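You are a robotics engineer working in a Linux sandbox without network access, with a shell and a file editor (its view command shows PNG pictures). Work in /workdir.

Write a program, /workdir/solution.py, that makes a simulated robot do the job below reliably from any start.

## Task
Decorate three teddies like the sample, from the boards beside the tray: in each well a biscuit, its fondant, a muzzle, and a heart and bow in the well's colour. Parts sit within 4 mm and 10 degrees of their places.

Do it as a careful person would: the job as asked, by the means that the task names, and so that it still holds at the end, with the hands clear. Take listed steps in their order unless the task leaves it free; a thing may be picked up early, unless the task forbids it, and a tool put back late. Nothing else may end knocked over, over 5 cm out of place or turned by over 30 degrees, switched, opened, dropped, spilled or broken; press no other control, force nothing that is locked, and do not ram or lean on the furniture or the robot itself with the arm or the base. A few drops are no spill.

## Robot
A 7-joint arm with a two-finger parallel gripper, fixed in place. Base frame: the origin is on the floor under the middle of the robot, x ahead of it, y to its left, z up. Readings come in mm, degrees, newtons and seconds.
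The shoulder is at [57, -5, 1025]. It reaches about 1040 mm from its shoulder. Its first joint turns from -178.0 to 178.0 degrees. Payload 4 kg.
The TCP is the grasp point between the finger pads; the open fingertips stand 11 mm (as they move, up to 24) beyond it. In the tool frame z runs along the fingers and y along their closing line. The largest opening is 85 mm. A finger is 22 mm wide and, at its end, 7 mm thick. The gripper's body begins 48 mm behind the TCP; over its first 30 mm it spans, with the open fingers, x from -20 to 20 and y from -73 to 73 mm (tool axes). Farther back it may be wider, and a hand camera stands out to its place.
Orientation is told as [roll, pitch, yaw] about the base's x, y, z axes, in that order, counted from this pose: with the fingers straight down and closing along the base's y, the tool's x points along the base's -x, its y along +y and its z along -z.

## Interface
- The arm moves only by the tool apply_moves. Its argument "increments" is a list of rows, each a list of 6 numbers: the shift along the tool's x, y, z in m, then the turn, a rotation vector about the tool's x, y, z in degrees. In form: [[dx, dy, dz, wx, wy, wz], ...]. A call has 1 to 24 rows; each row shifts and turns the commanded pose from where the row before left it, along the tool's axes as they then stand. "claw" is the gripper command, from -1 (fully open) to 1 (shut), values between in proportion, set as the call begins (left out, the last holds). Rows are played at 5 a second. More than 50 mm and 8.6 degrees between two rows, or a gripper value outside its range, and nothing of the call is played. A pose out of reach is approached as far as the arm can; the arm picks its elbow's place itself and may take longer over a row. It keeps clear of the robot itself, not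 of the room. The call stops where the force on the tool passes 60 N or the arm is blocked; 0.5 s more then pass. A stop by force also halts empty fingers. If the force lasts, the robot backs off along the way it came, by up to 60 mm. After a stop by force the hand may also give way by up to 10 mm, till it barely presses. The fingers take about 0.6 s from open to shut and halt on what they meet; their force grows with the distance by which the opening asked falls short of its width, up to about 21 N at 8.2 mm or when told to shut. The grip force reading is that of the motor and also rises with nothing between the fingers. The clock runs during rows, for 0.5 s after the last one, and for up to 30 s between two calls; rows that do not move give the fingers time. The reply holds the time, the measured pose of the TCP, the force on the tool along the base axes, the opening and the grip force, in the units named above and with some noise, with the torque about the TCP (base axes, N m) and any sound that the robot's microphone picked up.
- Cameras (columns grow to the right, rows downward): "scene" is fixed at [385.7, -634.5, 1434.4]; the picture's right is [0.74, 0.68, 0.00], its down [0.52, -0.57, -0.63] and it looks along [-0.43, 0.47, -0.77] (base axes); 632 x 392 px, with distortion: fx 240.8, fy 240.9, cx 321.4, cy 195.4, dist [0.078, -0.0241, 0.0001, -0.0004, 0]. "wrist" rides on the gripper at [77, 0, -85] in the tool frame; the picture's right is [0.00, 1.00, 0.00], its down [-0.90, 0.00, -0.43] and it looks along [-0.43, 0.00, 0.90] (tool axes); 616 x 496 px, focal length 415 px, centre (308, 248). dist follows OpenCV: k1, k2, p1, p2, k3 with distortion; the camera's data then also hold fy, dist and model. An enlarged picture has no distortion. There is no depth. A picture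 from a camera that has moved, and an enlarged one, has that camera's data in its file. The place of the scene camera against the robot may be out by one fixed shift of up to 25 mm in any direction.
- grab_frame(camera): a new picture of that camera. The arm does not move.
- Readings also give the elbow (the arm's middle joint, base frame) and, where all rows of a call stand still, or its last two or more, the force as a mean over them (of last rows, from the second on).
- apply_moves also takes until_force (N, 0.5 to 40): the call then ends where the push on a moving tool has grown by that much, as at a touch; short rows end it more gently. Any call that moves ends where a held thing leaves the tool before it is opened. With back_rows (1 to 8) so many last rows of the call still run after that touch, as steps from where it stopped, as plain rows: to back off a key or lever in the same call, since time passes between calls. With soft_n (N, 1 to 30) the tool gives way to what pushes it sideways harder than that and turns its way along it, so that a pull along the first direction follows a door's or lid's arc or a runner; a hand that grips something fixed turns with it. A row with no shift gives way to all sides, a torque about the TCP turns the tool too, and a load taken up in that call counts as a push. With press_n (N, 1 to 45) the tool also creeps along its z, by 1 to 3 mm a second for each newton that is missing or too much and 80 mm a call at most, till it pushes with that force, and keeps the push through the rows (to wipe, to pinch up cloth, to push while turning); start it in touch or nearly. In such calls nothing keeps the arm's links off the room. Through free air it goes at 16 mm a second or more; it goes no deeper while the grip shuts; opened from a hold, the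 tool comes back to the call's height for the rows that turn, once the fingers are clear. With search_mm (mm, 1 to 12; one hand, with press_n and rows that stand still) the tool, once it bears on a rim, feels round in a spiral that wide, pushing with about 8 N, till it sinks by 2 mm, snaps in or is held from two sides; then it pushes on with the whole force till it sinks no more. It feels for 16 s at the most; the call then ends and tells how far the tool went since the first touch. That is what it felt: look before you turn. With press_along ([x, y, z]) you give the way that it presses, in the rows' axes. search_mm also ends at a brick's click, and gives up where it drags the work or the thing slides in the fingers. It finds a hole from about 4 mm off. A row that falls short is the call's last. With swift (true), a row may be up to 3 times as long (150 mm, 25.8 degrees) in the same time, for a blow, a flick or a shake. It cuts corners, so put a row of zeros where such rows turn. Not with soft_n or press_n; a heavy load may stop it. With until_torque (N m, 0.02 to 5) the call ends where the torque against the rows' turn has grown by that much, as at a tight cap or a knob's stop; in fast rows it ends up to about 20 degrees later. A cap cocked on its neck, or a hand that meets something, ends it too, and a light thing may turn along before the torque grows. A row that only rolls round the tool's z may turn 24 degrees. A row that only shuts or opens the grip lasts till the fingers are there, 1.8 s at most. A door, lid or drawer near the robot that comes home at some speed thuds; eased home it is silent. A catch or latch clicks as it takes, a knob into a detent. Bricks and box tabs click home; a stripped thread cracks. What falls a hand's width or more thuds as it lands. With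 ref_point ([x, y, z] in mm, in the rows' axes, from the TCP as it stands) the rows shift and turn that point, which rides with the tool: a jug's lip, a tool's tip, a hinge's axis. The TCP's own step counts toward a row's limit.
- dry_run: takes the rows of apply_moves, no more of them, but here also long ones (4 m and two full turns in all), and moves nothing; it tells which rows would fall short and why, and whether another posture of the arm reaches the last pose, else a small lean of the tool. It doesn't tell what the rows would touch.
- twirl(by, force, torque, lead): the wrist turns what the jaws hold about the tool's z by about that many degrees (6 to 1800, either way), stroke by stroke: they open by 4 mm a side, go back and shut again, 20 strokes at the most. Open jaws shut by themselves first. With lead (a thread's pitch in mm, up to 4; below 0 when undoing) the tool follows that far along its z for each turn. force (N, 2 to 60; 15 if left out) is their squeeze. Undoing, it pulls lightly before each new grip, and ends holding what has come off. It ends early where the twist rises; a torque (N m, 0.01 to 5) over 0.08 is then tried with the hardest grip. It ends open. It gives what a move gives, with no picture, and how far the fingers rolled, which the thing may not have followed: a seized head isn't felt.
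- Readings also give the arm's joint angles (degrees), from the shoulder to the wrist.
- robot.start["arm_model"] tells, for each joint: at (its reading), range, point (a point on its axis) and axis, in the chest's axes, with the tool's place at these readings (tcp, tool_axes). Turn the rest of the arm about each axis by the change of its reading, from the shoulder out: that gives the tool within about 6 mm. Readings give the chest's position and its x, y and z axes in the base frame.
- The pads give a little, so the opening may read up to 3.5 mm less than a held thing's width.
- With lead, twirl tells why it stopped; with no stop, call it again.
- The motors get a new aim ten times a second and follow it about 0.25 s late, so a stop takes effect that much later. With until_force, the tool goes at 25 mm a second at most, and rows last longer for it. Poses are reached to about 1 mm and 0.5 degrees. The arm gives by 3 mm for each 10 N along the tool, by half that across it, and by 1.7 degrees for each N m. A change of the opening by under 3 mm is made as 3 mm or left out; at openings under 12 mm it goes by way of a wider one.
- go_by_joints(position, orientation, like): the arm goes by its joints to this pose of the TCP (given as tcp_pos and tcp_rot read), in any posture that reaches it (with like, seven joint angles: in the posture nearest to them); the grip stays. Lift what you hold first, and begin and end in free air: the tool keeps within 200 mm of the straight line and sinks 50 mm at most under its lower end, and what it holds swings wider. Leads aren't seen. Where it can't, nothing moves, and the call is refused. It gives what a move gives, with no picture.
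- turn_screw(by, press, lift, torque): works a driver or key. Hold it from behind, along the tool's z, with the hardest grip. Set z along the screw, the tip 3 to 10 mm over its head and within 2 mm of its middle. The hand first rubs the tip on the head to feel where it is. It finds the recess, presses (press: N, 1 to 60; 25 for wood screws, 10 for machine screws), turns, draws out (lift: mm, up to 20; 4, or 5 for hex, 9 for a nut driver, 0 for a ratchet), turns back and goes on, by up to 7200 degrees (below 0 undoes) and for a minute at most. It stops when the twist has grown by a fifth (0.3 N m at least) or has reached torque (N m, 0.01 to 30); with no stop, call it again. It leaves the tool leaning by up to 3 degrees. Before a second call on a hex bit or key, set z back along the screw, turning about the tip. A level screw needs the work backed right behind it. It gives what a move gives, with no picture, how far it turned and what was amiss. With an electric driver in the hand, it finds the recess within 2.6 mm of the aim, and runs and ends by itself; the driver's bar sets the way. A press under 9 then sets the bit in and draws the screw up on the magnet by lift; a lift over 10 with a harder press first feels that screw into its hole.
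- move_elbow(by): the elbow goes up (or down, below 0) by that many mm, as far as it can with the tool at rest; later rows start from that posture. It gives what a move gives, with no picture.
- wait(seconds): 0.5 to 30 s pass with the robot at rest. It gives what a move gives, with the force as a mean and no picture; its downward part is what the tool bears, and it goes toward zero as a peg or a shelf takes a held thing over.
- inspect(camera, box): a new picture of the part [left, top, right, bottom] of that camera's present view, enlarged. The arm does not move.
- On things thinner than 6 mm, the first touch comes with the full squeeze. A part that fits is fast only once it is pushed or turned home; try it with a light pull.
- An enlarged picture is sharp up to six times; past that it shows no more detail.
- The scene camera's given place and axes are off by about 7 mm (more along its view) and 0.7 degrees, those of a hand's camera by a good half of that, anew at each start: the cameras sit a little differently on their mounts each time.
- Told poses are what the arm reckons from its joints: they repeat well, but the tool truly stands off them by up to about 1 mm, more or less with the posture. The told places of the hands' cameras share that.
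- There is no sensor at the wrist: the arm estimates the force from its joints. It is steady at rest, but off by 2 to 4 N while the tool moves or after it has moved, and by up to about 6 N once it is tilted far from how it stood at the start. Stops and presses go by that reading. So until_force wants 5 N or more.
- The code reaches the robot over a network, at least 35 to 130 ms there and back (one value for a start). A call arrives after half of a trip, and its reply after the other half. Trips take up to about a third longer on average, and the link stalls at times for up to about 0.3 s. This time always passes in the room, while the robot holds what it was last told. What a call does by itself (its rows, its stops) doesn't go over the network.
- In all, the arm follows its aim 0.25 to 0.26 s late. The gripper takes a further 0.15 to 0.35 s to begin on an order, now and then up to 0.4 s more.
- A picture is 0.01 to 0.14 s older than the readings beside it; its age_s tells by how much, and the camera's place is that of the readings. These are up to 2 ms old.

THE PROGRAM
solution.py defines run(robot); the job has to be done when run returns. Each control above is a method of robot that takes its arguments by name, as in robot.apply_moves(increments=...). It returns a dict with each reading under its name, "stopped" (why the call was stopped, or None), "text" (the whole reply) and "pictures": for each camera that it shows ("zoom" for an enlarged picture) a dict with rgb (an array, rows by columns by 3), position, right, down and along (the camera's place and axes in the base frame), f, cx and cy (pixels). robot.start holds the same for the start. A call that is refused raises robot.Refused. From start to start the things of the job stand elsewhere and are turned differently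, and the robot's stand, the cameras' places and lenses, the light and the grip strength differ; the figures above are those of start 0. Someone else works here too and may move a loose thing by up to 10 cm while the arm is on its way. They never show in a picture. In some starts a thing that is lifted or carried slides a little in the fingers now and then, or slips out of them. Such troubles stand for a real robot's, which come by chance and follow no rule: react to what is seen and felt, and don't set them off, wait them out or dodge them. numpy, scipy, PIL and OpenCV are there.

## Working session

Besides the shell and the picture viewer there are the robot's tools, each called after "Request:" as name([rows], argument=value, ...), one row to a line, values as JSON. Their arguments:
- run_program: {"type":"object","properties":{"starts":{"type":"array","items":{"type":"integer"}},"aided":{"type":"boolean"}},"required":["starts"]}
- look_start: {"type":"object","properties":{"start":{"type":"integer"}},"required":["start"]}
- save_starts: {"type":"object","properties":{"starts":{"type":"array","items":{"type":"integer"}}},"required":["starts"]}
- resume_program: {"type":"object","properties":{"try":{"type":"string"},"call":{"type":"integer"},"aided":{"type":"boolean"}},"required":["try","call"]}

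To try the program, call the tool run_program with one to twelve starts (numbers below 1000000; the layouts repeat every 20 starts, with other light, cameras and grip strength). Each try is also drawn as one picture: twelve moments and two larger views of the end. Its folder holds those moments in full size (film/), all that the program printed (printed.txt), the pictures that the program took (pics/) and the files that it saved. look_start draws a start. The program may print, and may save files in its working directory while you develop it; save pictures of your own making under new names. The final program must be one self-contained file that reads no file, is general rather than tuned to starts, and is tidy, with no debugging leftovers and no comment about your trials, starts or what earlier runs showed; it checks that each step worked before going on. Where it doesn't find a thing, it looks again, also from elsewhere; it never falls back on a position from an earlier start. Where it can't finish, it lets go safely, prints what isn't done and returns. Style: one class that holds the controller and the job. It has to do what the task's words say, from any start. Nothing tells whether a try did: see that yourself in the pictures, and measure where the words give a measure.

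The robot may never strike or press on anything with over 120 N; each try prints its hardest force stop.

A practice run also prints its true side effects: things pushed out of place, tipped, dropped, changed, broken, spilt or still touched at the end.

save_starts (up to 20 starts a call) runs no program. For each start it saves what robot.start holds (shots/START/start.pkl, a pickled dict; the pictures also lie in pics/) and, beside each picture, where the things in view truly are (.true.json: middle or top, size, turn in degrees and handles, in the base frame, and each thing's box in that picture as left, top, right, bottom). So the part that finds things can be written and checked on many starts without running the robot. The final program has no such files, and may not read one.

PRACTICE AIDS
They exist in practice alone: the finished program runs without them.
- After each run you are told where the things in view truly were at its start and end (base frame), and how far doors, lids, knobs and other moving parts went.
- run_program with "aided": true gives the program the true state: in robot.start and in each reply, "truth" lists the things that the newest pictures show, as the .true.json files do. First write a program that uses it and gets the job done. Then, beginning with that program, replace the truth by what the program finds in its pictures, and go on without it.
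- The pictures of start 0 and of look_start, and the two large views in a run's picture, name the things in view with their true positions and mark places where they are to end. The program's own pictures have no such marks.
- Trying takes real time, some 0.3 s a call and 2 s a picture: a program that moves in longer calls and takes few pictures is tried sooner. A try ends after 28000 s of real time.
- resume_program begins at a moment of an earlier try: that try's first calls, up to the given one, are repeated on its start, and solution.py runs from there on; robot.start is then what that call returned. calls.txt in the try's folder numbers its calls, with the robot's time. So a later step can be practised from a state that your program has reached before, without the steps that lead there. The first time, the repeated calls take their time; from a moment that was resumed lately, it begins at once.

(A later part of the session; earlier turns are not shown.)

```bash
cd /workdir && sed -n 1,420p src/3_job.py
```

```text
class TeddyDecorator:
    """The arm's controller, the hand camera's model and the job."""

    def __init__(self, robot):
        self.robot = robot
        self.reading = robot.start
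        self.aim = tool_pose(robot.start)
        self.opening = FULL_OPEN
        self.slipped = False
        joints = np.array(robot.start['arm_model']['point'])
        self.shoulder = robot.start['chest position'] + np.r_[joints[0, :2], joints[1, 2]]
        self.arm_length = np.linalg.norm(joints[[3, 5]] - joints[[1, 3]], axis=1).sum()
        self.hand_length = np.linalg.norm(joints[5] - robot.start['arm_model']['tcp'])
        self.eye = np.eye(4)
        self.white = np.zeros(3, np.float32)
        self.tray = None
        self.layout = {}
        self.stock = {}
        self.pegs = []
        self.done = {}

    # ------------------------------------------------------------------ the job

    def run(self):
        try:
            self._find_tray()
            self._calibrate()
            self._survey()
            for _ in range(ROUNDS):
                self._decorate()
                for well in range(len(WELLS)):
                    self._inspect(well)
                if not self._missing():
                    break
        except (RuntimeError, self.robot.Refused) as error:
            print('Cannot go on:', error)
        self._withdraw()
        missing = self._missing()
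        print('Not done: ' + ', '.join(missing) if missing else 'All three teddies are decorated.')

    def _decorate(self):
        """Fills the open places, always the lowest layer first, and each twice at the most."""
        begun = Counter()
        while jobs := [(well, part) for part in PARTS.values() for well in self._well_order(part)
                       if self._is_due(well, part) and begun[well, part.name] < 2]:
            well, part = jobs[0]
            begun[well, part.name] += 1
            self._fill(well, part)

    def _missing(self):
        return [f'{name} in the {colour} well' for well, colour in enumerate(WELLS)
                for name in PARTS if (well, name) not in self.done]

    def _is_due(self, well, part):
        below = [(well, other.name) for other in PARTS.values() if other.level < part.level]
        return (well, part.name) not in self.done and all(key in self.done for key in below)

    def _well_order(self, part):
        """Farthest from the board first, so that nothing is carried over finished work."""
        poses = [pose for (name, _), known in self.stock.items() if name == part.name
                 for pose in known]
        return sorted(range(len(WELLS)),
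                      key=lambda well: -sum(gap(pose, self._place(well, part)) for pose in poses))

    def _place(self, well, part, share=0.5):
        """Where a part belongs by the well (share 0), by the layer below it (1), or in between."""
        middle = frame(((well - 1) * PITCH, WELL_OFFSET, 0))
        below = None if part.level == 0 else 'biscuit' if part.large else 'fondant'
        offset = change_between(middle, self.done.get((well, below), middle))
        layer = nudge(offset * (share, share, 0, 0, 0, share) + (0, 0, part.level, 0, 0, 0))
        return self.tray @ middle @ layer @ self.layout.get(part.name, np.eye(4))

    def _accept(self, well, seen, limits):
        """Notes a part as done if it lies flat and face up at its place, within the limits."""
        pose = turned_like(seen.part, seen.pose, yaw_of(self.tray))
        offsets = [change_between(self._place(well, seen.part, share), pose) for share in (0, 1)]
        good = seen.face_up and tilt_of(pose) < 1 and all(
            np.linalg.norm(offset[:3]) < limits[0] and abs(offset[5]) < limits[1]
            for offset in offsets)
        if good:
            self.done[well, seen.part.name] = np.linalg.inv(self.tray) @ pose
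        return good

    def _fill(self, well, part):
        """Brings one part to its place, starting over wherever a check fails."""
        colour = part.colour or WELLS[well]
        others = [other for other in range(len(WELLS)) if part.colour and other != well]
        last_seen, failed, deliveries = None, [], 0
        for _ in range(ATTEMPTS):
            seen = self._find(part, colour, last_seen)
            if seen is None or self._accept(well, seen, SEATED if deliveries < 3 else ALLOWED):
                return
            last_seen = seen.pose
            if any(self._is_due(other, part) and self._accept(other, seen, SEATED)
                   for other in others):
                continue
            place = partial(self._place, well, part) if seen.face_up else self._free_spot
            held = self._pick(seen, place(), failed)
            arrived = held and self._put(seen, place, *held)
            if arrived and seen.face_up:
                deliveries += 1
                seen = self._measure(part, colour, place(), 30)
                if seen is not None and self._accept(well, seen, SEATED):
                    return
            elif arrived:
                self._turn_over(part, TURN_LEANS if seen.part.flat else TURN_LEANS[1:])
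            last_seen = self.aim
            if held and not part.large:
                self._inspect(well)
                if not self._is_due(well, part):
                    break
        self._scan(last_seen[:3, 3], [(part, colour)])

    def _inspect(self, well):
        """Looks at a teddy once more and reopens the places that are no longer right."""
        fondant = PARTS['fondant']
        if (well, fondant.name) not in self.done:
            return
        for _ in range(3):
            views = [self._look(stand, FULL_OPEN)
                     for stand in self._stands(fondant, self._place(well, fondant))]
            if self._track_tray(views[-1]) < 1.5:
                break
        for part in [fondant] + DECORATIONS:
            last = self.done.pop((well, part.name), None)
            if last is not None:
                colour = part.colour or WELLS[well]
                seen = self._fit(views, part, colour, self.tray @ last, FLAT, (4, 2, 1.5))
                if not (self._is_due(well, part) and seen.match > 0.6
                        and self._accept(well, seen, ALLOWED)):
                    self.stock.setdefault((part.name, colour), []).append(self.tray @ last)

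    def _withdraw(self):
        """Sets down what is still held, opens the hand and takes it clear of the work."""
        if self._holding():
            self._lower(raised(self.aim, TABLE_HEIGHT - CARRY_HEIGHT))
            self._grip(self.reading['width'] + CLEARANCE)
        if self.tray is not None:
            self._move(raised(self.aim, max(0, self.tray[2, 3] + 200 - self.aim[2, 3])))
        self._grip(FULL_OPEN)

    # ------------------------------------------------------------------ picking and placing

    def _pick(self, seen, place, failed):
        """Grips and lifts a measured part, and gives the grip and the part's pose in the hand.
        Else it adds the grip to those that failed, or frees a part that is hemmed in."""
        part, pose = seen.part, seen.pose
        index, tool = self._choose_grip(part, pose, place, failed)
        grip = part.grips[index]
        hemmed_in = len(failed) > 2 or overlap(part, pose, grip, tool) < LEAST_OVERLAP + 0.5
        if hemmed_in and not self._is_on_peg(pose):
            self._drag(part, pose)
            failed.clear()
            return None
        self._reach_down(tool, grip, tool @ frame((0, 0, -25)), tool @ frame((0, 0, -9)))
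        if overlap(part, pose, grip, tool_pose(self.reading)) > LEAST_OVERLAP:
            self._close_on(grip)
            hold = np.linalg.inv(tool_pose(self.reading)) @ pose
            if self._holding():
                self._move(self._at_carry_height(self.aim, part, grip, hold), step=10)
            if self._holding():
                failed.clear()
                return grip, hold
            self._grip(grip.wide)
        self._move(self.aim @ frame((0, 0, -30)))
        failed.append(index)
        return None

    def _drag(self, part, pose):
        """Draws a part towards open ground under a light press of the shut fingertips."""
        relief = self._relief(part, pose)
        rings = apply(pose, part.points + np.multiply.outer((0, 5), part.normals))

        def crowding(way):
            shifts = np.outer(np.linspace(0.2, 1, 5), DRAG * way[:3, 1])
            return sum(self._depths(relief, rings + shift).clip(0).mean() for shift in shifts)

        top = apply(pose, (0, 0, part.height)) + (0, 0, tip_length(0))
        way = min((frame(top, yaw) for yaw in range(0, 360, 15)), key=crowding)
        tool = min((way @ frame((0, 4, 0), turn) @ DOWN for turn in (0, 180)),
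                   key=lambda tool: abs(self._twist(tool)))
        self._move(raised(tool, 30), opening=0)
        self._move(raised(tool, 6), step=15)
        if self._lower(raised(tool, -6), step=1):
            self._move(raised(self.aim, -1))
            self._play(self._rows(frame(DRAG * way[:3, 1]) @ self.aim, 3, False), until_force=8)
        self._move(raised(self.aim, 30), step=15)

    def _reach_down(self, tool, grip, high, low):
        """Brings the open fingers by way of two poses to a grip, or as near as they get."""
        self._move(high, opening=grip.wide)
        self._move(low, step=15)
        if self._lower(tool):
            self._settle(raised(self.aim, tip_margin(grip.wide, grip.tight)))

    def _close_on(self, grip):
        self._grip(grip.tight)
        self.slipped = False

    def _choose_grip(self, part, pose, place, failed):
        """The grip and the tool's pose that reach down the part's sides best, clear of all that
        is known to stand round it and its place, within the arm's reach and with little lean."""
        here, there = self._relief(part, pose), self._relief(part, place)
        if self._is_on_peg(pose):
            self.pegs = [peg for peg in self.pegs if gap(peg.pose, pose) > 10]
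            self.pegs.append(SimpleNamespace(pose=pose, part=part, bare=True))
            here[:] = 0
        choices = []
        for (index, grip), turn, lean in itertools.product(
                enumerate(part.grips), (-90, 90), range(-36, 37, 3)):
            tool = grip_pose(pose, grip, turn, lean)
            tool = raised(tool, overlap(part, pose, grip, tool) - part.height - part.depth)
            margin = tip_margin(grip.width, grip.tight)
            tool = raised(tool, max(0, self._rise_needed(here, tool, grip) + margin))
            end = place @ np.linalg.inv(pose) @ tool
            twist = max(abs(self._twist(tool)), abs(self._twist(end)))
            cost = (0.6 * bool(index) + 0.02 * index + 1.5 * failed.count(index)
                    + 0.03 * abs(lean) + 0.001 * twist + 0.2 * max(0, twist - 140)
                    + 0.1 * max(0, self._rise_needed(there, end, grip))
                    + self._overreach(raised(tool, 30)) - min(overlap(part, pose, grip, tool), 4))
            choices.append((cost, index, tool))
        return min(choices, key=lambda choice: choice[0])[1:]

    def _put(self, seen, place, grip, hold):
        """Carries the held part to the place that a function tells, and lets it go there.
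        Tells whether it arrived."""
        part = seen.part
        for _ in range(3):
            tool = place() @ np.linalg.inv(hold)
            self._move(self._at_carry_height(tool, part, grip, hold), step=25, careful=True)
            if not self._holding():
                return False
            view = self._look()
            held = apply(view.tool @ hold, part.points + 2 * part.normals)
            if self._track_tray(self._masked(view, held)) < 10:
                break
        tool = place() @ np.linalg.inv(self._seen_hold(view, seen, hold) if part.flat else hold)
        rise = self._rise_needed(self._relief(part, place()), tool, grip)
        self._set_down(raised(tool, max(0.5, rise + 1)), grip)
        return True

    def _set_down(self, tool, grip):
        self._move(raised(tool, 6), step=10, careful=True)
        if self._holding():
            self._lower(tool)
        self._grip(grip.wide)
        self._move(raised(self.aim, 25), step=15)

    def _seen_hold(self, view, seen, hold):
        """The part's pose in the hand as a view shows it.  A part that has sunk in the fingers
        looks shifted towards the camera, so such a shift is put down to both."""
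        play = 25 / seen.part.radius
        for reaches in ((4, 2, 1.5), (8, 4, 2, 1.5)):
            fit = self._fit([view], seen.part, seen.colour, view.tool @ hold, FLAT, reaches)
            if fit.match > 0.6:
                change = change_between(view.tool @ hold, fit.pose)
                change[5] -= np.clip(change[5], -play, play)
                shown = hold @ nudge(change)
                sunk = np.clip(0.6 * (shown[0, 3] - hold[0, 3]), 0, 1.2)
                return frame((-sunk, 0, 1.4 * sunk)) @ shown
        return hold

    def _free_spot(self):
        """Bare table midway between the boards: before the tray, or behind it if there is no
        room in front."""
        pegs = [peg.pose[:3, 3] for peg in self.pegs if peg.part.large] or [self.tray[:3, 3]]
        x, y, _ = apply(np.linalg.inv(self.tray), np.mean(pegs, axis=0))
        return self.tray @ frame((x, -90 if y < 60 else 90, TABLE_HEIGHT), 90)

    def _turn_over(self, part, leans):
        """Tips the decoration on the free spot by a quarter turn for each lean.  It is held by
        the corners of the fingers, so that it is let go with hardly any fall."""
        grip, spot = part.grips[0], self._free_spot()
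        relief = self._relief(part, spot)
        corner = frame((-TURN_CONTACT[0], 0, TURN_CONTACT[1] - tip_length(grip.width)))

        def hand(lean, clearance):
            tool = spot @ grip.frame @ frame(yaw=-90, pitch=lean) @ DOWN @ corner
            return raised(tool, self._rise_needed(relief, tool, grip) + clearance)

        for lean in leans:
            self._move(raised(hand(TURN_GRIP_LEAN, 0), 45), opening=grip.wide)
            self._reach_down(hand(TURN_GRIP_LEAN, 0.4), grip,
                             hand(TURN_GRIP_LEAN, 20), hand(TURN_GRIP_LEAN, 7))
            self._close_on(grip)
            self._move(raised(self.aim, 14), step=10)
            self._move(hand(lean, 14), careful=True)
            arrived = self._holding()
            self._set_down(hand(lean, 0.8), grip)
            if not arrived:
                return

    def _at_carry_height(self, tool, part, grip, hold):
        points = np.vstack([apply(hold, part.points), *footprints(grip.width, grip.width)])
        return raised(tool, self.tray[2, 3] + CARRY_HEIGHT - apply(tool, points)[:, 2].min())

    def _holding(self):
        return not self.slipped and self.reading['width'] - self.opening > 1.0

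    def _is_on_tray(self, pose):
        return (abs(change_between(self.tray, pose)[:2]) < np.divide(SLAB, 2)).all()

    def _is_on_peg(self, pose):
        return abs(pose[2, 3] - self.tray[2, 3] - PEG_HEIGHT) < 0.01 and not self._is_on_tray(pose)

    def _relief(self, part, pose):
        """A map of the heights of all that is known to stand on the table, in the tray's frame.
        Its ground is the table if the part lies that low, and else a board."""
        biscuit = PARTS['biscuit']
        rim = biscuit.points + 4 * biscuit.normals
        solids = [(0, self.tray, rectangle(SLAB))]
        solids += [(RIM_HEIGHT, self._place(well, biscuit), rim) for well in range(len(WELLS))]
        solids += [(PARTS[name].level + PARTS[name].height, self.tray @ done, PARTS[name].points)
                   for (_, name), done in self.done.items()]
        solids += [(PEG_HEIGHT, peg.pose, rectangle(LARGE_PEG if peg.part.large else SMALL_PEG))
                   for peg in self.pegs]
        solids += [(PEG_HEIGHT + peg.part.height, peg.pose, peg.part.points)
                   for peg in self.pegs if not peg.bare and gap(peg.pose, pose) > part.radius]
        for name in ('biscuit', 'fondant'):
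            row = [peg.pose for peg in self.pegs if peg.part.name == name]
            if len(row) == len(WELLS):
                solids.append((0, np.mean(row, axis=0), rectangle(BOARD) - (0, ROW_OFFSET, 0)))
        lowest = apply(pose, part.points)[:, 2].min() - self.tray[2, 3]
        ground = TABLE_HEIGHT if lowest < TABLE_HEIGHT / 2 else 0
        relief = np.full((2 * MAP_REACH,) * 2, ground, np.float32)
        for height, where, shape in sorted(solids, key=lambda solid: solid[0]):
            cells = apply(np.linalg.inv(self.tray) @ where, shape)[:, :2] + MAP_REACH
            cv2.fillPoly(relief, [np.round(cells).astype(np.int32)], height)
        return cv2.dilate(relief, np.ones((3, 3)))

    def _depths(self, relief, points):
        """How far each of a grid of points lies below the relief."""
        points = apply(np.linalg.inv(self.tray), points)
        return sample(relief, points[..., :2] + MAP_REACH + 0.5) - points[..., 2]

    def _rise_needed(self, relief, tool, grip):
        """How much higher the tool has to be for the fingertips to clear the relief."""
        return self._depths(relief, apply(tool, footprints(grip.width, grip.wide))).max()

    # ------------------------------------------------------------------ finding the tray

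    def _find_tray(self):
        """Sweeps the hand camera round the robot until it shows the tray."""
        height = self.aim[2, 3]
        for bearing in (35, 10, 60, -15, 85, -40, -65):
            self._swing(frame(yaw=bearing) @ frame((560, 0, height), 180, CAMERA_LEAN) @ DOWN)
            if self._spot_tray(self._look()):
                return
        raise RuntimeError('the tray is nowhere to be seen')

    def _calibrate(self):
        """Finds the camera's true mount from views of the tray, and the tray's height by touch."""
        def stand(x, turn, height):
            return self.tray @ frame((x, 0, height), turn - 90) @ DOWN

        for least_match in (0.9, 0.9, 0.75):
            self.eye = np.eye(4)
            self._look_for_tray()
            views = [self._look(stand(*place), FULL_OPEN) for place in (
                (0, -90, 90), (0, 90, 90), (0, 0, 90), (-PITCH, 0, 60), (PITCH, 0, 60))]
            fit = self._fit_tray(views, self.tray, MOUNT, (16, 12, 8, 5, 3, 2))
            if fit.match < least_match:
                continue
            self.tray = fit.pose
            floor = self._touch(self.tray @ frame((0, -8, 0), -90) @ DOWN)
            if floor is None:
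                continue
            self.eye = np.linalg.inv(views[2].mount) @ raised(views[2].mount @ self.eye,
                                                              floor - self.tray[2, 3])
            self.tray[2, 3] = floor
            fit = self._fit_tray(views, self.tray, MOUNT, (3, 2, 1.5))
            self.tray = fit.pose
            if fit.match > 0.75 and self._track_tray(self._look(stand(0, 0, 90), FULL_OPEN)) < 2:
                strips = apply(self.tray, [[(x * PITCH / 2, y, 0) for y in range(-40, 41, 4)]
                                           for x in (-1, 1)])
                pixels = [sample(view.colour, self._project(view, strips)) for view in views[:3]]
                self.white = np.median(np.reshape(pixels, (-1, 3)), axis=0)
                return
        raise RuntimeError('the camera cannot be calibrated on the tray')

    def _touch(self, spot):
        """The height of the surface near a spot, felt with the fingertips."""
        self._move(raised(spot, 70), opening=10)
        self._move(raised(spot, tip_length(10) + 18), step=15)
        self._lower(raised(spot, tip_length(10) - 20), step=1)
        touch = self.reading
        self._move(raised(spot, 90), step=20)
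        return touch['tcp_pos'][2] - tip_length(touch['width']) if touch['stopped'] else None

    def _look_for_tray(self, level=None):
        """Finds the tray again from above, near where it last was."""
        last = self.tray
        for x, y in ((0, -25), (0, -110), (0, 60), (-110, -25), (110, -25)):
            if self._spot_tray(self._look_down(apply(last, (x, y, 0))), level):
                return
        raise RuntimeError('the tray is lost')

    def _track_tray(self, view):
        """Updates the tray's pose from a close view.  Gives how far it has moved."""
        last = self.tray
        fit = self._fit_tray([view], last, TRAY, (3, 1.5))
        if fit.match > 0.7 and fit.edges > ENOUGH_EDGES:
            self.tray = fit.pose
        elif fit.match <= 0.7 and fit.edges > 15 and not self._spot_tray(view, last[2, 3]):
            self._look_for_tray(last[2, 3])
            return np.inf
        return gap(last, self.tray) + abs(wrap(yaw_of(last) - yaw_of(self.tray)))

    def _spot_tray(self, view, level=None):
        """Searches a view for the row of panels, at any height unless one is given."""
        top = view.mount[2, 3]
        levels = top - np.geomspace(180, 640, 10) if level is None else [level]
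        tray = self._match_tray(view, levels, range(0, 360, 12), 6)
        if level is None:
            levels = top - (top - tray[2, 3]) * np.linspace(0.9, 1.1, 7)
        tray = self._match_tray(view, levels, yaw_of(tray) + np.arange(-8, 9, 2), 3)
        fit = self._fit_tray([view], tray, TRAY + (2,) * (level is None), (6, 3, 2, 1.5))
        found = fit.match > 0.7 and fit.edges > ENOUGH_EDGES
        if found:
            self.tray = fit.pose
```

```bash
cd /workdir && sed -n 420,940p src/3_job.py
```

```text
            self.tray = fit.pose
        return found

    def _match_tray(self, view, levels, yaws, step):
        x, y = np.meshgrid(np.arange(-132, 133, step), np.arange(-48, 49, step))
        pattern, mask = np.zeros(x.shape + (2,), np.float32), np.ones(x.shape, np.float32)
        for well, colour in enumerate(WELLS):
            across = abs(x - (well - 1) * PITCH)
            pattern[(across < PANEL[0] / 2) & (abs(y) < PANEL[1] / 2)] = COLOURS[colour]
            mask[(across < 24) & (abs(y - WELL_OFFSET) < 32)] = 0
        matches = []
        for level, yaw in itertools.product(levels, yaws):
            distance = (level - view.mount[2, 3]) / view.mount[2, 2]
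            plane = frame(apply(view.mount, (0, 0, distance)), yaw)
            points, colours, clear = self._top_view(view, plane, 0.8 * distance + 100, step)
            faint = 1e-3 * np.sin(points[..., :2])
            tint = np.where(clear[..., None], colours[..., :2], faint).astype(np.float32)
            score = np.nan_to_num(cv2.matchTemplate(tint, pattern, cv2.TM_CCOEFF_NORMED, mask=mask))
            corner = np.unravel_index(score.argmax(), score.shape)
            middle = points[corner[0] + x.shape[0] // 2, corner[1] + x.shape[1] // 2]
            matches.append((score[corner], frame(middle, yaw)))
        return max(matches, key=lambda match: match[0])[1]

    def _fit_tray(self, views, tray, free, reaches):
        """Fits the panels' edges.  The state is the tray's x, y, z and yaw, the mount's error
        and the edges' bias.  Gives the pose, the number of edge points in view and the share
        of them that agree."""
        points, normals, tints = panel_edges()
        state = np.r_[tray[:3, 3], yaw_of(tray), change_between(np.eye(4), self.eye), 0]
        free = list(free) + [10]
        prior = np.r_[np.zeros(4), np.full(3, 0.02), np.full(3, 0.3), 2]

        def placed(values):
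            state[free] = values
            pose = frame(state[:3], state[3])
            return apply(pose, points + state[10] * normals), normals @ pose[:3, :3].T

        def misses(values):
            edge, eye = placed(values), nudge(state[4:10])
            return np.concatenate([self._misses(view, *edge, pixels, eye)[clear & sharp]
                                   for view, (pixels, clear, sharp) in zip(views, edges)]
                                  + [prior * state])

        for reach in reaches:
            edges = [self._edges(view, *placed(state[free]), reach,
                                 lambda colours: (colours[..., :2] * tints[:, None]).sum(-1))
                     for view in views]
            fit = least_squares(misses, state[free], loss='cauchy', f_scale=reach / 3)
            state[free] = fit.x
            self.eye = nudge(state[4:10])
        visible = sum(clear.sum() for _, clear, _ in edges)
        agree = (abs(fit.fun[:-len(state)]) < 0.8).sum()
        return SimpleNamespace(pose=frame(state[:3], state[3]), edges=visible,
                               match=agree / max(visible, 1))

    # ------------------------------------------------------------------ finding the parts

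    def _survey(self):
        """Notes the parts on the boards, and looks further until the sample is read."""
        for station in OVER_BOARDS:
            self._scan(apply(self.tray, (*station, 0)))
        self.pegs = [SimpleNamespace(pose=pose, part=PARTS[name], bare=False)
                     for (name, _), known in self.stock.items() for pose in known
                     if not self._is_on_tray(pose)]
        for station in STATIONS[::-1] * 2:
            if any(self._read_sample(heart) for heart in self.stock.pop(('heart', 'yellow'))):
                return
            self._scan(apply(self.tray, (*station, 0)))
        raise RuntimeError('the sample cannot be read')

    def _read_sample(self, heart):
        """Measures where the teddy with this yellow heart wears its decorations."""
        fondant = PARTS['fondant']
        stands = self._stands(PARTS['heart'], heart @ frame((0, 15, 0)))
        views = [self._look(stand, FULL_OPEN) for stand in stands]
        body = self._locate(views, fondant, fondant.colour, heart, 30)
        if body is None:
            return False
        top = frame(body.pose[:3, 3] + (0, 0, fondant.height), yaw_of(body.pose))
        for part in DECORATIONS:
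            colour = part.colour or 'yellow'
            worn = self._locate(views, part, colour, top, 30)
            if worn is None:
                return False
            level = frame((*worn.pose[:2, 3], top[2, 3]), yaw_of(worn.pose))
            pose = self._fit(views[:1], part, colour, level, FLAT).pose
            self.layout[part.name] = np.linalg.inv(top) @ turned_like(part, pose, yaw_of(top))
        return True

    def _scan(self, point, wanted=None):
        """Looks down on a point and notes the loose parts round it: all that lie flat, or the
        wanted ones however they lie."""
        view = self._look_down(point, FULL_OPEN)
        around = frame((point[0], point[1], self.tray[2, 3] + PEG_HEIGHT))
        everything = [(part, colour) for part in PARTS.values()
                      for colour in ([part.colour] if part.colour else WELLS)]
        for part, colour in wanted or everything + [(PARTS['heart'], 'yellow')]:
            known = self.stock.setdefault((part.name, colour), [])
            poses = self._spot(view, part, colour, around, 230)
            if wanted and not part.large:
                poses += self._spot(view, ON_EDGE[part.name], colour, around, 130)
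            for pose in poses:
                if (self._is_loose(view, part, colour, pose)
                        and all(gap(pose, other) > 8 for other in known)):
                    known.append(turned_like(part, pose, yaw_of(self.tray)))

    def _is_loose(self, view, part, colour, pose):
        """False for what belongs to the sample on its yellow card or to a finished place."""
        _, colours, _ = self._top_view(view, pose, 30, 2)
        if colour != 'yellow' and likeness(colours, 'yellow').mean() > 0.12:
            return False
        return all(gap(pose, self._place(well, part)) > 7
                   for well, name in self.done if name == part.name)

    def _find(self, part, colour, last_seen):
        """Measures the nearest loose part of a kind, searching ever wider when none is known."""
        wanted = [(part, colour)]
        if last_seen is not None:
            self._scan(last_seen[:3, 3], wanted)
        origin = self.tray if last_seen is None else last_seen
        for count, station in enumerate((None,) + STATIONS):
            if count == 1:
                self._look_for_tray(self.tray[2, 3])
            if station:
                self._scan(apply(self.tray, (*station, 0)), wanted)
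            known = self.stock.setdefault((part.name, colour), [])
            known.sort(key=lambda pose: gap(pose, origin))
            while known:
                seen = self._measure(part, colour, known.pop(0), 110)
                if seen is not None:
                    known[:] = [pose for pose in known if gap(pose, seen.pose) > part.radius]
                    return seen
        return None

    def _measure(self, part, colour, guess, radius):
        """How the part nearest to a guess lies, from two close views, or None."""
        opening = part.grips[0].width + 20
        for _ in range(4):
            above = self._look(self._stands(part, guess)[0], opening)
            last = self.tray
            if self._is_on_tray(guess) and self._track_tray(above) > 10:
                guess = self.tray @ np.linalg.inv(last) @ guess
                continue
            poses = [pose for pose in self._spot_near(above, part, colour, guess, radius)
                     if self._is_loose(above, part, colour, pose)]
            if not part.large and all(gap(pose, guess) > 15 for pose in poses):
                standing = self._standing(above, ON_EDGE[part.name], colour, guess)
                if standing is not None:
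                    return standing
            if not poses:
                return None
            pose = min(poses, key=partial(gap, guess))
            pose = turned_like(part, pose, yaw_of(self.tray))
            moved = gap(pose, guess) > 15 or abs(wrap(yaw_of(pose) - yaw_of(guess))) > 25
            guess = pose
            if moved:
                continue
            close_up = self._zoom(above, guess) if part.name in PATCHES else None
            views = [above, self._look(self._stands(part, guess)[1], opening)]
            seen = self._locate(views, part, colour, guess, 15)
            if seen is None:
                continue
            face_up = seen.dots >= len(part.dots)
            if not face_up and (part.large or seen.match < 0.85):
                return None
            pose = self._levelled(views, seen)
            pose = turned_like(part, pose, self._heading(pose))
            if close_up and not self._is_on_peg(pose):
                face_up = self._shading(close_up, seen) > ROUNDED
            return altered(seen, pose=pose, face_up=face_up)
        return None

    def _heading(self, pose):
        """The way that a symmetrical part is taken to face: on a peg like the teddies of its
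        board, elsewhere like the tray."""
        teddies = [peg.pose for peg in self.pegs if peg.part.large and self._is_on_peg(pose)]
        return yaw_of(min(teddies, key=partial(gap, pose), default=self.tray))

    def _standing(self, view, bar, colour, guess):
        """A decoration that stands on its edge near a guess, seen from above, or None."""
        ground = frame((*guess[:2, 3], self.tray[2, 3]))
        for pose in self._spot(view, bar, colour, ground, 20):
            rise = self._depths(self._relief(bar, pose), apply(pose, bar.points)[None]).min()
            seen = self._fit([view], bar, colour, raised(pose, rise), FLAT)
            if (seen.match > 0.75 and self._contrast(view, seen) > 0.06
                    and self._is_loose(view, bar, colour, pose)):
                return altered(seen, face_up=False)
        return None

    def _contrast(self, view, seen):
        """How well a part stands out all round, which a piece of a strip or rim does not."""
        part = seen.part
        rings = part.points + np.multiply.outer((-1.2, 3), part.normals) + (0, 0, part.walls[1])
        (inside, around), _ = self._colours(view, apply(seen.pose, rings))
        steps = (around - np.median(inside, axis=0)) * (1, 1, 0.3)
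        return np.percentile(np.linalg.norm(steps, axis=1), 5)

    def _shading(self, close_up, seen):
        """How unevenly the light falls on the patch where a part's top is rounded and its
        underside flat."""
        patch = PATCHES[seen.part.name] * np.linspace(0.7, 1, 4)[:, None, None]
        ticks = np.linspace(-1.5, 1.5, 11)
        return min(self._colours(close_up, apply(seen.pose, patch + (x, y, 4.7)))[0][..., 2].std()
                   for x, y in itertools.product(ticks, ticks))

    def _levelled(self, views, seen):
        """A sharper pose for a part that lies flat at the height of its peg or of its place."""
        part, pose = seen.part, seen.pose
        on_tray = self._is_on_tray(pose)
        level = self.tray[2, 3] + (part.level if on_tray else PEG_HEIGHT)
        slack = 4.5 if on_tray and (pose[2, 3] < level or not part.large) else 2.2
        if abs(pose[2, 3] - level) + np.sin(np.radians(tilt_of(pose))) * part.radius > slack:
            return pose
        flat = frame((*pose[:2, 3], level), yaw_of(pose))
        return self._fit(views, part, seen.colour, flat, FLAT, (2, 1.5)).pose

    def _stands(self, part, pose):
        """Two viewpoints for a part: from straight above, and from just over its grip."""
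        turn = np.clip(wrap(yaw_of(pose) - yaw_of(self.tray)), -45, 45)
        height = max(pose[2, 3] + 30, self.tray[2, 3] + 30)
        over = frame((*pose[:2, 3], height), yaw_of(self.tray) + turn)
        tool = min((grip_pose(over, part.grips[0], -90, lean)
                    for lean in sorted(range(-30, 31, 3), key=abs)), key=self._overreach)
        return tool @ frame((-55, 0, -35)), tool

    def _locate(self, views, part, colour, guess, radius):
        """The full pose of the part that two views show near a guess, or None."""
        rays = []
        for view in views:
            poses = self._spot_near(view, part, colour, guess, radius)
            if not poses:
                return None
            pose = min(poses, key=lambda other: gap(other, guess))
            origin = (view.mount @ self.eye)[:3, 3]
            rays.append((origin, apply(pose, (0, 0, part.walls[1])) - origin))
        (first, out), (second, back) = rays
        runs = np.linalg.lstsq(np.c_[out, -back], second - first, rcond=None)[0]
        top = (first + runs[0] * out + second + runs[1] * back) / 2
        pose = frame(top - (0, 0, part.walls[1]), yaw_of(pose))
        level = self._fit(views, part, colour, pose, FLAT + (2,))
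        leaning = self._fit(views, part, colour, level.pose, range(6))
        sag = np.sin(np.radians(tilt_of(leaning.pose))) * part.radius
        best = leaning if sag > (1.8 if part.large else 3) else level
        on_table = abs(best.pose[2, 3] - self.tray[2, 3] - 5) < 20
        return best if best.match > 0.65 and on_table else None

    def _spot_near(self, view, part, colour, guess, radius):
        """Spots a part at the height of a guess, or else lower or higher."""
        for rise in (0, -6, 6, -12):
            if poses := self._spot(view, part, colour, raised(guess, rise), radius):
                break
        return poses

    def _spot(self, view, part, colour, around, radius):
        """Rough poses of the things in a view that have the part's outline and colour."""
        step, turn = (1.0, 6) if part.large else (0.6, 10)
        plane = frame(around[:3, 3] + (0, 0, part.walls[1]))
        points, colours, clear = self._top_view(view, plane, radius + part.radius + 3, step)
        alike = (clear * likeness(colours, colour)).astype(np.float32)
        half = int(part.radius / step) + 2
        rows, columns = np.nonzero(cv2.blur(alike, (half, half))[half:-half, half:-half] > 0.4)
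        if not len(rows):
            return []
        crop = tuple(slice(cells.min(), cells.max() + 2 * half + 1) for cells in (rows, columns))
        points, alike = points[crop], alike[crop]
        grain = edge_field(colours[crop], clear[crop], step)
        yaws = np.arange(0, part.period or 1, turn)
        scores = [cv2.matchTemplate(alike, body, cv2.TM_CCORR)
                  * cv2.matchTemplate(grain, rim, cv2.TM_CCORR)
                  for body, rim in (stencils(part, yaw, step, half) for yaw in yaws)]
        best, which = np.max(scores, axis=0), np.argmax(scores, axis=0)
        poses = []
        while best.max() > 0.5 and len(poses) < 8:
            row, column = np.unravel_index(best.argmax(), best.shape)
            x, y, _ = points[row + half, column + half]
            poses.append(frame((x, y, around[2, 3]), yaws[which[row, column]]))
            cv2.circle(best, (int(column), int(row)), int(part.radius / step), 0, -1)
        return poses

    def _fit(self, views, part, colour, pose, free, reaches=(3, 2, 1.5)):
        """Fits a part's silhouette and dark dots in the views, changing only the free axes.
        The edges' bias and how much a grip has narrowed the part are found along with them."""
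        free = [axis for axis in free if axis != 5 or part.period] + [6, 7]
        change = np.zeros(8)
        shape = part

        def narrowed(points):
            return np.reshape(points, (-1, 3)) * (1 - change[7] / part.radius, 1, 1)

        def misses(values):
            change[free] = values
            moved = pose @ nudge(change[:6])
            terms = [self._misses(view, apply(moved, narrowed(rim) + change[6] * part.normals),
                                  part.normals @ moved[:3, :3].T, pixels)[clear & sharp]
                     for view, rim, pixels, clear, sharp in edges]
            for view, dot, pixel in dots:
                point = apply(moved, narrowed(dot)[0])
                pixel_size = np.linalg.norm(point - view.mount[:3, 3]) / view.focal
                terms += [(self._project(view, point) - pixel) * pixel_size] * 12
            return np.concatenate(terms + [0.02 * values, values[-2:]])

        for reach in reaches:
            edges = [(view, *self._part_edges(view, shape, colour, pose, reach)) for view in views]
            dots = [(view, dot, self._dot(view, pose @ frame(dot), reach))
                    for view in views for dot in shape.dots]
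            dots = [dot for dot in dots if dot[2] is not None]
            fit = least_squares(misses, np.zeros(len(free)), loss='cauchy', f_scale=reach / 4)
            change[free] = fit.x
            pose = pose @ nudge(change[:6])
            shape = altered(part, points=narrowed(shape.points), dots=narrowed(shape.dots))
        visible = sum(clear.sum() for *_, clear, _ in edges)
        used = sum((clear & sharp).sum() for *_, clear, sharp in edges)
        agree = (abs(fit.fun[:used]) < 0.8).sum()
        match = agree / max(visible, 0.4 * len(views) * len(part.points))
        scale = np.ptp(shape.points[:, 0]) / np.ptp(part.points[:, 0])
        return SimpleNamespace(part=part, colour=colour, pose=pose, face_up=True, dots=len(dots),
                               match=match if 0.8 < scale < 1.1 else 0)

    def _part_edges(self, view, part, colour, pose, reach):
        """The outline as the camera sees it past the part's walls, and the edges found near it."""
        camera = apply(np.linalg.inv(pose), (view.mount @ self.eye)[:3, 3])
        facing = ((camera - part.points) * part.normals).sum(1) > 0
        rim = part.points + np.where(facing, *part.walls)[:, None] * (0, 0, 1)
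        face = apply(pose, part.points - 2 * part.normals + (0, 0, part.height))
        colours, clear = self._colours(view, face[None])
        inside = colours[clear & (likeness(colours, colour) > 0.3)]
        own = np.median(inside, axis=0) if len(inside) else np.r_[COLOURS[colour], -0.5]

        def closeness(samples):
            return -np.minimum(np.linalg.norm((samples - own) * (1, 1, 0.08), axis=-1), 0.4)

        normals = part.normals @ pose[:3, :3].T
        return (rim, *self._edges(view, apply(pose, rim), normals, reach, closeness))

    def _dot(self, view, place, reach):
        """The pixel of a small dark dot (an eye or a nose) near a place, or None."""
        points, colours, clear = self._top_view(view, place, reach + 4, 0.25)
        light = np.ascontiguousarray(colours[..., 2])
        disc = cv2.getStructuringElement(cv2.MORPH_ELLIPSE, (23, 23))
        dark = cv2.morphologyEx(light, cv2.MORPH_BLACKHAT, disc) * clear
        dark = cv2.GaussianBlur(dark, (0, 0), 2.5)
        near = np.linalg.norm(points - place[:3, 3], axis=-1) < reach
        peak = np.unravel_index((dark * near).argmax(), dark.shape)
        if dark[peak] < 0.25:
            return None
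        close = np.linalg.norm(points - points[peak], axis=-1) < 2.5
        weight = np.maximum(dark - 0.5 * dark[peak], 0) * close
        return self._project(view, np.tensordot(weight, points, 2) / weight.sum())

    # ------------------------------------------------------------------ the hand camera

    def _look_down(self, point, opening=None):
        """A view from high above a point.  Up there the elbow is set upright again."""
        camera = frame((point[0], point[1], self.tray[2, 3] + SCAN_HEIGHT),
                       yaw_of(self.tray) - 90, CAMERA_LEAN)
        stand = camera @ DOWN @ frame(np.negative(CAMERA))
        self._move(stand, opening=opening)
        if abs(self.reading['joint angles'][2]) > 40:
            self._swing(stand)
        return self._look()

    def _look(self, stand=None, opening=None):
        if stand is not None:
            self._move(stand, opening=opening)
        return self._view(self.robot.grab_frame(camera='wrist')['pictures']['wrist'])

    def _zoom(self, view, pose):
        """An enlarged view of what lies at a pose in the present view."""
        size = np.array(view.clear.shape[::-1])
        middle = np.clip(self._project(view, pose[:3, 3]), size / 10, size - size / 10)
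        box = np.r_[middle - size / 10, middle + size / 10].astype(int).tolist()
        return self._view(self.robot.inspect(camera='wrist', box=box)['pictures']['zoom'])

    def _view(self, picture):
        """A picture as log colours, with its camera and a mask of what the fingers leave clear."""
        mount = frame(picture['position'])
        axes = np.transpose([picture['right'], picture['down'], picture['along']])
        mount[:3, :3] = Rotation.from_matrix(axes).as_matrix()
        logs = np.log(cv2.GaussianBlur(picture['rgb'].astype(np.float32), (0, 0), 0.8) + 4)
        red, green, blue = np.moveaxis(logs, -1, 0)
        view = SimpleNamespace(mount=mount, tool=tool_pose(self.reading), focal=picture['f'],
                               centre=(picture['cx'], picture['cy']), clear=np.zeros_like(red),
                               colour=np.dstack([red - green, blue - green, logs.mean(-1)]))
        view.clear[2:-2, 2:-2] = 1
        tip = (0, self.reading['width'] / 2, tip_length(self.reading['width']))
        for side, corners in itertools.product((-1, 1), (FINGER, LINKAGE)):
            view = self._masked(view, apply(view.tool, np.add(corners, tip) * (1, side, 1)))
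        return view

    def _masked(self, view, corners):
        """The view without what a thing with these corners hides."""
        hull = cv2.convexHull(self._project(view, corners).astype(np.int32))
        return altered(view, clear=cv2.fillConvexPoly(view.clear.copy(), hull, 0))

    def _project(self, view, points, eye=None):
        camera = view.mount @ (self.eye if eye is None else eye)
        local = (points - camera[:3, 3]) @ camera[:3, :3]
        return local[..., :2] / np.maximum(local[..., 2:], 1) * view.focal + view.centre

    def _colours(self, view, points):
        """The colours at a grid of points, without the warm tint of shade, and where they show."""
        pixels = self._project(view, points)
        colours = sample(view.colour, pixels) - self.white
        shade = np.clip(-0.5 - colours[..., 2:], 0, 1.2)
        return colours - shade * SHADE_TINT, sample(view.clear, pixels) > 0.99

    def _top_view(self, view, plane, radius, step):
        ticks = np.arange(-radius, radius + step / 2, step)
        points = apply(plane, np.dstack([*np.meshgrid(ticks, ticks), np.zeros((len(ticks),) * 2)]))
        return (points, *self._colours(view, points))

    def _edges(self, view, points, normals, reach, measure):
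        """Along each normal, the pixel where a measure of the colour falls most steeply."""
        steps = np.linspace(-reach, reach, 41)
        colours, clear = self._colours(view, points[:, None] + steps[:, None] * normals[:, None])
        fall = -np.gradient(measure(colours), steps, axis=1)
        best = (fall * (1 - 0.4 * (steps / reach) ** 2)).argmax(1)
        peak = fall[np.arange(len(best)), best]
        weight = np.maximum(fall - 0.5 * peak[:, None], 0) * (abs(steps - steps[best, None]) < 1.2)
        offset = weight @ steps / (weight.sum(1) + 1e-9)
        return self._project(view, points + offset[:, None] * normals), clear.all(1), peak > 0.022

    def _misses(self, view, points, normals, pixels, eye=None):
        """How far the found edge pixels lie across the outline, in mm."""
        here = self._project(view, points, eye)
        along = self._project(view, points + np.cross((0, 0, 1), normals), eye) - here
        miss = pixels - here
        return (miss[:, 0] * along[:, 1] - miss[:, 1] * along[:, 0]) / (along ** 2).sum(1)

    # ------------------------------------------------------------------ the arm

    def _overreach(self, tool):
        wrist = apply(tool, (0, 0, -self.hand_length))
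        return max(0.0, np.linalg.norm(wrist - self.shoulder) - self.arm_length + 18)

    def _twist(self, tool):
        """About the angle that the last joint takes at a pose."""
        x, y, _ = tool[:3, 3] - self.shoulder
        return wrap(180 + yaw_of(tool @ DOWN) - np.degrees(np.arctan2(y, x)))

    def _rows(self, goal, step, ease):
        """Rows along a straight line, turning the way round that the last joint allows."""
        start, end = (Rotation.from_matrix((tool @ DOWN)[:3, :3]).as_euler('ZYX', degrees=True)
                      for tool in (self.aim, goal))
        joint = self.reading['joint angles'][-1]
        turn = self._twist(goal) - joint - wrap(self._twist(self.aim) - joint)
        end[0] = start[0] + turn + wrap(end[0] - start[0] - turn)
        shift = goal[:3, 3] - self.aim[:3, 3]
        size = max(np.linalg.norm(shift) / step, np.linalg.norm(end - start) / 7.5)
        shares = np.linspace(0, 1, int(size * (1.6 if ease else 1)) + 2)
        if ease:
            shares = (1 - np.cos(np.pi * shares)) / 2
        poses = [frame(self.aim[:3, 3] + share * shift, *(start + share * (end - start)))
                 @ DOWN for share in shares]
        return [change_between(*pair) for pair in itertools.pairwise(poses)]

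    def _play(self, rows, opening=None, **options):
        """Plays rows and keeps track of the commanded pose.  Tells whether all of them ran."""
        if opening is not None:
            self.opening = float(np.clip(opening, 0, FULL_OPEN))
            options['claw'] = 1 - 2 * self.opening / FULL_OPEN
        for first in range(0, len(rows), 24):
            batch = rows[first:first + 24]
            increments = np.divide(batch, (1000, 1000, 1000, 1, 1, 1)).tolist()
            self.reading = self.robot.apply_moves(increments=increments, **options)
            measured = tool_pose(self.reading)
            if self.reading['stopped'] or 'out of reach' in self.reading['text']:
                self.slipped |= 'left the tool' in (self.reading['stopped'] or '')
                self.aim = measured
                return False
            for row in batch:
                self.aim = self.aim @ nudge(row)
            self.aim = measured @ nudge(np.clip(change_between(measured, self.aim), -SLACK, SLACK))
        return True

    def _move(self, goal, opening=None, step=45.0, careful=False):
        """Goes to a pose.  A careful move starts and ends softly and is given up after a slip."""
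        for _ in range(2):
            if self._play(self._rows(goal, step, careful) + STILL * 2, opening):
                return
            if careful and self.slipped:
                return

    def _swing(self, goal):
        """Goes between two poses high over the table by the joints, ending with the elbow up."""
        x, y, _ = goal[:3, 3] - self.shoulder
        posture = [np.degrees(np.arctan2(y, x)), 30, 0, 90, 0, 45, self._twist(goal)]
        angles = Rotation.from_matrix((goal @ DOWN)[:3, :3]).as_euler('xyz', degrees=True)
        try:
            self.reading = self.robot.go_by_joints(
                position=goal[:3, 3].tolist(), orientation=angles.tolist(), like=posture)
            self.aim = tool_pose(self.reading)
        except self.robot.Refused:
            self._move(goal)

    def _settle(self, goal):
        """Works off the last fraction of a millimetre."""
        for _ in range(3):
            error = goal[:3, 3] - self.reading['tcp_pos']
            if abs(error[2]) < 0.35 and abs(error).max() < 0.7:
                return
            self._play([change_between(self.aim, frame(0.8 * error) @ self.aim)])

    def _lower(self, goal, step=2.0):
        """Goes down slowly to a pose.  Tells whether the hand met something on the way."""
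        if self._play(self._rows(goal, step, False), until_force=6):
            self._settle(goal)
            return False
        return True

    def _grip(self, opening):
        self._play(STILL * 4, opening)


def run(robot):
    TeddyDecorator(robot).run()
```

```bash
cd /workdir && cat dev/log.py; ls runs | tail -12; sed -n 295,312p runs/038_start117/calls.txt | cut -c1-260
```

```text
# ---------------- development logging
import pickle, time, traceback
np.set_printoptions(suppress=True, precision=1, linewidth=200)
TN={'biscuit':'bare teddy biscuit','fondant':'fondant teddy cover','heart':'tummy heart','bow':'sugar bow','muzzle':'sugar muzzle'}
def ps(T): return None if T is None else '(%.1f %.1f %.1f y%.1f t%.1f)'%(*T[:3,3],yaw_of(T),tilt_of(T))
class Logged(TeddyDecorator):
    def __init__(s,robot):
        super().__init__(robot); s.lines=[]; s.truth=robot.start.get('truth',[]); s.pics=[]; s.ncall=0; s.notes=[]; s.tag=''
    def log(s,*a): s.lines.append('%4.0f c%d p%d '%(s.reading['clock'],s.ncall,len(s.pics))+' '.join(str(x) for x in a))
    def note(s,*a): s.log('!!',*a); s.notes.append(s.lines[-1])
    def tr(s,name,T):
        c=[t for t in s.truth if t['name']==TN.get(name,name)]
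        if not c: return ''
        t=min(c,key=lambda t:np.linalg.norm(np.array(t['centre'][:2])-T[:2,3]))
        return 'true(%d %d z%d-%d y%d t%d)'%(*t['centre'][:2],*t['foot_top_z'],t['yaw'],t['tilt'])
    def _play(s,rows,opening=None,**o):
        ok=super()._play(rows,opening,**o); s.ncall+=(len(rows)+23)//24 if ok else 1; r=s.reading; s.truth=r.get('truth',s.truth)
        if not ok:
            why=r['stopped'] or 'reach'; why='SLIP' if 'left the' in why else 'touch' if 'changed by' in why else why[:70]
            (s.log if why=='touch' and s.tag=='cal' else s.note)('stop',why,r['tcp_pos'],r['width'])
        snd=[l for l in r['text'].splitlines() if 'sound' in l.lower() or 'heard' in l.lower()]
        if snd: s.note(snd)
        return ok
    def _look(s,stand=None,opening=None):
        if stand is not None: s._move(stand,opening=opening)
        g=s.robot.grab_frame(camera='wrist'); s.ncall+=1; s.truth=g.get('truth',s.truth); p=g['pictures']['wrist']
        s.pics.append(dict(tag=s.tag,pic={**p,'rgb':cv2.imencode('.png',p['rgb'],[cv2.IMWRITE_PNG_COMPRESSION,1])[1]},reading={k:v for k,v in s.reading.items() if k in('tcp_pos','tcp_rot','width','joint angles','clock')},truth=s.truth,eye=s.eye,white=s.white,tray=s.tray,done=dict(s.done)))
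        return s._view(p)
    def _calibrate(s):
        s.tag='cal'; super()._calibrate(); s.log('cal',change_between(np.eye(4),s.eye).round(2).tolist(),ps(s.tray),s.tr('teddy tray',s.tray),s.white)
    def _track_tray(s,view):
        d=super()._track_tray(view)
        if d>1.5: s.note('tray moved %.1f'%d,ps(s.tray),s.tr('teddy tray',s.tray))
        return d
    def _survey(s):
        s.tag='sample'; super()._survey(); s.log('layout',{k:ps(v) for k,v in s.layout.items()},{k:len(v) for k,v in s.stock.items()})
    def _scan(s,point,wanted=None):
        if wanted: s.tag='scan'
        super()._scan(point,wanted)
        if wanted: s.log('scan',np.round(point[:2]),[tuple(p[:2,3].round().astype(int).tolist()) for p in s.stock[wanted[0][0].name,wanted[0][1]]],s.tr(wanted[0][0].name,frame(point)))
    def _locate(s,views,part,colour,guess,radius):
        f=super()._locate(views,part,colour,guess,radius)
        s.log('  locate',part.name,f and '%s m %.2f dots %d'%(ps(f.pose),f.match,f.dots)); return f
    def _measure(s,part,colour,guess,radius):
        s.tag=f'{part.name} {colour} '+('find' if radius>50 else 'check'); f=super()._measure(part,colour,guess,radius)
        well=None if radius>50 else s.well
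        (s.note if f is None or not f.face_up else s.log)(' measure',part.name,well,ps(f and f.pose),s.tr(part.name,guess if f is None else f.pose),change_between(s._place(well,part),f.pose)[[0,1,5]] if f is not None and well is not None else '',
            '' if f is None else ('' if f.face_up else ' DOWN' if f.part.flat else ' EDGE'))
        return f
    def _shading(s,z,seen):
        r=super()._shading(z,seen); s.log('  rim %s %s %.3f'%(seen.part.name,seen.colour,r),s.tr(seen.part.name,seen.pose)); s.pics[-1]['zoom']=(s.zoompic,seen.part.name,seen.colour,seen.pose); return r
    def _view(s,p):
        if p['f']>1000: s.ncall+=1; s.zoompic={**p,'rgb':cv2.imencode('.png',p['rgb'])[1]}
        return super()._view(p)
    def _turn_over(s,part,leans):
        s.note('TURN',len(leans)); super()._turn_over(part,leans)
    def _drag(s,part,pose):
        s.note('DRAG'); super()._drag(part,pose)
    def _swing(s,goal):
        q=s.reading['joint angles']; super()._swing(goal); s.ncall+=1; s.log('swing',np.round(q[:3]),np.round(s.reading['joint angles'][:3]),s.reading['stopped'] or '')
    def _choose_grip(s,part,pose,place,failed):
        i,tool=super()._choose_grip(part,pose,place,failed); s.cur=(part,pose,part.grips[i])
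        s.log('  choose',i,'tilt %.0f overlap %.1f twist %.0f'%(tilt_of(tool@DOWN),overlap(*s.cur,tool),s._twist(tool))); return i,tool
    def _grip(s,o):
        closing=o<s.opening; super()._grip(o); r=s.reading
        if closing: s.log('  grip ask %.1f w %.1f F %.1f overlap %.1f'%(o,r['width'],r['gripper_force'],overlap(*s.cur,tool_pose(r))))
    def _pick(s,seen,place,failed):
        h=super()._pick(seen,place,failed)
        if h is None: s.note(' pick failed',seen.part.name,s.tr(seen.part.name,s.aim))
        return h
    def _seen_hold(s,view,seen,hold):
        h=super()._seen_hold(view,seen,hold); d=change_between(hold,h); part=seen.part
        (s.note if h is hold or abs(d[:2]).max()>2.5 else s.log)('  held',part.name,d[[0,1,2,5]],ps(view.tool@h),s.tr(part.name,view.tool@h),'w',s.reading['width']); return h
    def _put(s,seen,*a):
        s.tag=f'{seen.part.name} {seen.colour} hover'; ok=super()._put(seen,*a)
        if not ok: s.note(' put failed',seen.part.name,s.tr(seen.part.name,s.aim))
        return ok
    def _fill(s,well,part):
        s.well=well; s.log('FILL',well,part.name); super()._fill(well,part)
        if (well,part.name) not in s.done: s.note('fill failed',well,part.name)
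    def _inspect(s,well):
        s.tag='inspect'; before=set(s.done); super()._inspect(well)
        if before-set(s.done): s.note('reopened',before-set(s.done))
    def score(s):
        s._look_down(s.tray[:3,3],85); T=s.truth
        tr=[t for t in T if t['name']=='teddy tray']
        if not tr: return
        I=np.linalg.inv(frame([*tr[0]['centre'][:2],755],tr[0]['yaw'])); out=[]; worst=np.zeros(3)
        for k,y in dict(biscuit=0,fondant=0,muzzle=7,heart=-15.5,bow=22.5).items():
            for w in range(3):
                c=[(apply(I,[*t['centre'][:2],t['foot_top_z'][0]])-((w-1)*86,4+y,PARTS[k].level),t) for t in T if t['name']==TN[k]]
                if not c: out.append(f'{k[:3]}{w} unseen'); continue
                d,t=min(c,key=lambda x:np.linalg.norm(x[0]))
                e=(np.linalg.norm(d),abs(wrap(t['yaw']-tr[0]['yaw'],PARTS[k].period)) if PARTS[k].period else 0,t['tilt']); worst=np.maximum(worst,e)
                s.log('score',k,w,d,e[1:])
                if e[0]>2.4 or e[1]>5 or e[2]>3: out.append('%s%d %.1f/%d/%d'%(k[:3],w,*e))
        print('worst',worst,' '.join(out))
def run(robot):
    j=Logged(robot); t0=time.process_time()
    try:
        j.run()
        if 'truth' in robot.start: j.score()
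    except Exception: print(traceback.format_exc()[-900:])
    open('log.txt','w').write('\n'.join(j.lines)+'\n'); pickle.dump(j.pics,open('pics.pkl','wb'))
    print('cpu %.0f pics %d notes %d slips %d'%(time.process_time()-t0,len(j.pics),len(j.notes),sum('SLIP' in n for n in j.notes)))
036_start119
037_start126
037_start127
037_start128
037_start129
037_start130
037_start131
037_start132
037_start133
038_start117
038_start119
038_start7
295 438.9 s grab_frame
296 440.5 s apply_moves
297 440.6 s grab_frame
298 442.6 s apply_moves
299 442.6 s grab_frame
300 444.2 s apply_moves
301 444.3 s grab_frame
302 446.6 s apply_moves
303 448.1 s apply_moves
304 452.7 s apply_moves
305 454.2 s apply_moves
306 455.0 s apply_moves
307 456.7 s apply_moves
308 458.5 s apply_moves
309 459.6 s apply_moves
310 463.2 s apply_moves
311 463.2 s grab_frame
312 465.9 s apply_moves
```

```bash
cd /workdir && grep -n "c29[0-9] \|c30[0-9] \|c31[0-9] " runs/038_start117/log.txt | cut -c1-220; cat runs/038_start117/printed.txt | tail -20 | cut -c1-250; cat dev/x7.py
```

```text
54: 440 c296 p64   locate fondant (704.2 255.2 760.8 y-37.5 t4.6) m 0.75 dots 4
55: 440 c296 p64  measure fondant 0 (704.2 255.2 760.8 y-37.5 t4.6)  [399.6  17.4  10.9] 
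56: 444 c300 p66   locate fondant (776.5 213.1 762.2 y-37.9 t0.0) m 1.00 dots 4
57: 444 c300 p66  measure fondant None (776.5 213.1 762.2 y-37.9 t0.0)   
58: 447 c301 p66 !! stop reach [770.4, 219.2, 810.2] 66.4
59: 448 c302 p66 !! stop reach [766.0, 219.7, 809.5] 66.4
60: 468 c314 p69   locate fondant (780.6 212.4 755.0 y150.3 t8.3) m 0.99 dots 0
61: 468 c314 p69 !!  measure fondant 0 None   
1 ask 49.8 n 12 w 52.0 52.0 [52.0, 52.0] F [ 8.2  8.8 12.8] 
6 ask 47.5 n 12 w 49.6 48.8 [48.8, 48.8] F [ 4.   4.3 12.3] 
2 ask 49.9 n 1 w 50.0 50.0 [50.0] F [0.4 0.4 0.4] 
cpu 39 pics 69 notes 3 slips 0
class X(Logged):
    def run(s):
        s._find_tray(); s._calibrate()
        for st in OVER_BOARDS: s._scan(apply(s.tray,(*st,0)))
        part=PARTS['fondant']; s.well=0
        for gi in (1,6,2):
            grip=part.grips[gi]
            seen=s._find(part,'tan',None)
            W=[];F=[];T=[];S=[]
            for k in range(12):
                if seen is None: break
                tool=raised(min((grip_pose(seen.pose,grip,-90,l) for l in sorted(range(-30,31,3),key=abs)),key=s._overreach),-1.3)
                s.cur=(part,seen.pose,grip)
                s._reach_down(tool,grip,tool@frame((0,0,-25)),tool@frame((0,0,-9)))
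                s._play(STILL*4,grip.tight); r=s.reading
                W.append(r['width']); F.append(r['gripper_force'])
                s._play(STILL*4,grip.width+8); s._move(raised(s.aim,20))
                seen=s._measure(part,'tan',seen.pose,30)
                if r['stopped'] or F[-1]<1.5: break
            print(gi,'ask %.1f n'%grip.tight,len(W),'w',W[0],W[len(W)//2],W[-2:],'F',np.percentile(F,[0,50,100]),'S'*bool(r['stopped']))
    def score(s): pass
Logged=X
```

```bash
cd /workdir && grep -H "stop reach" runs/0[23]*/log.txt | cut -c1-130 | awk -F: '{print $1}' | sort | uniq -c; grep -H -B2 -A3 "stop reach" runs/03[0-7]*/log.txt | cut -c1-170 | head -60
```

```text
     20 runs/028_start124/log.txt
      4 runs/028_start125/log.txt
      2 runs/038_start117/log.txt
     37 runs/038_start7/log.txt
```

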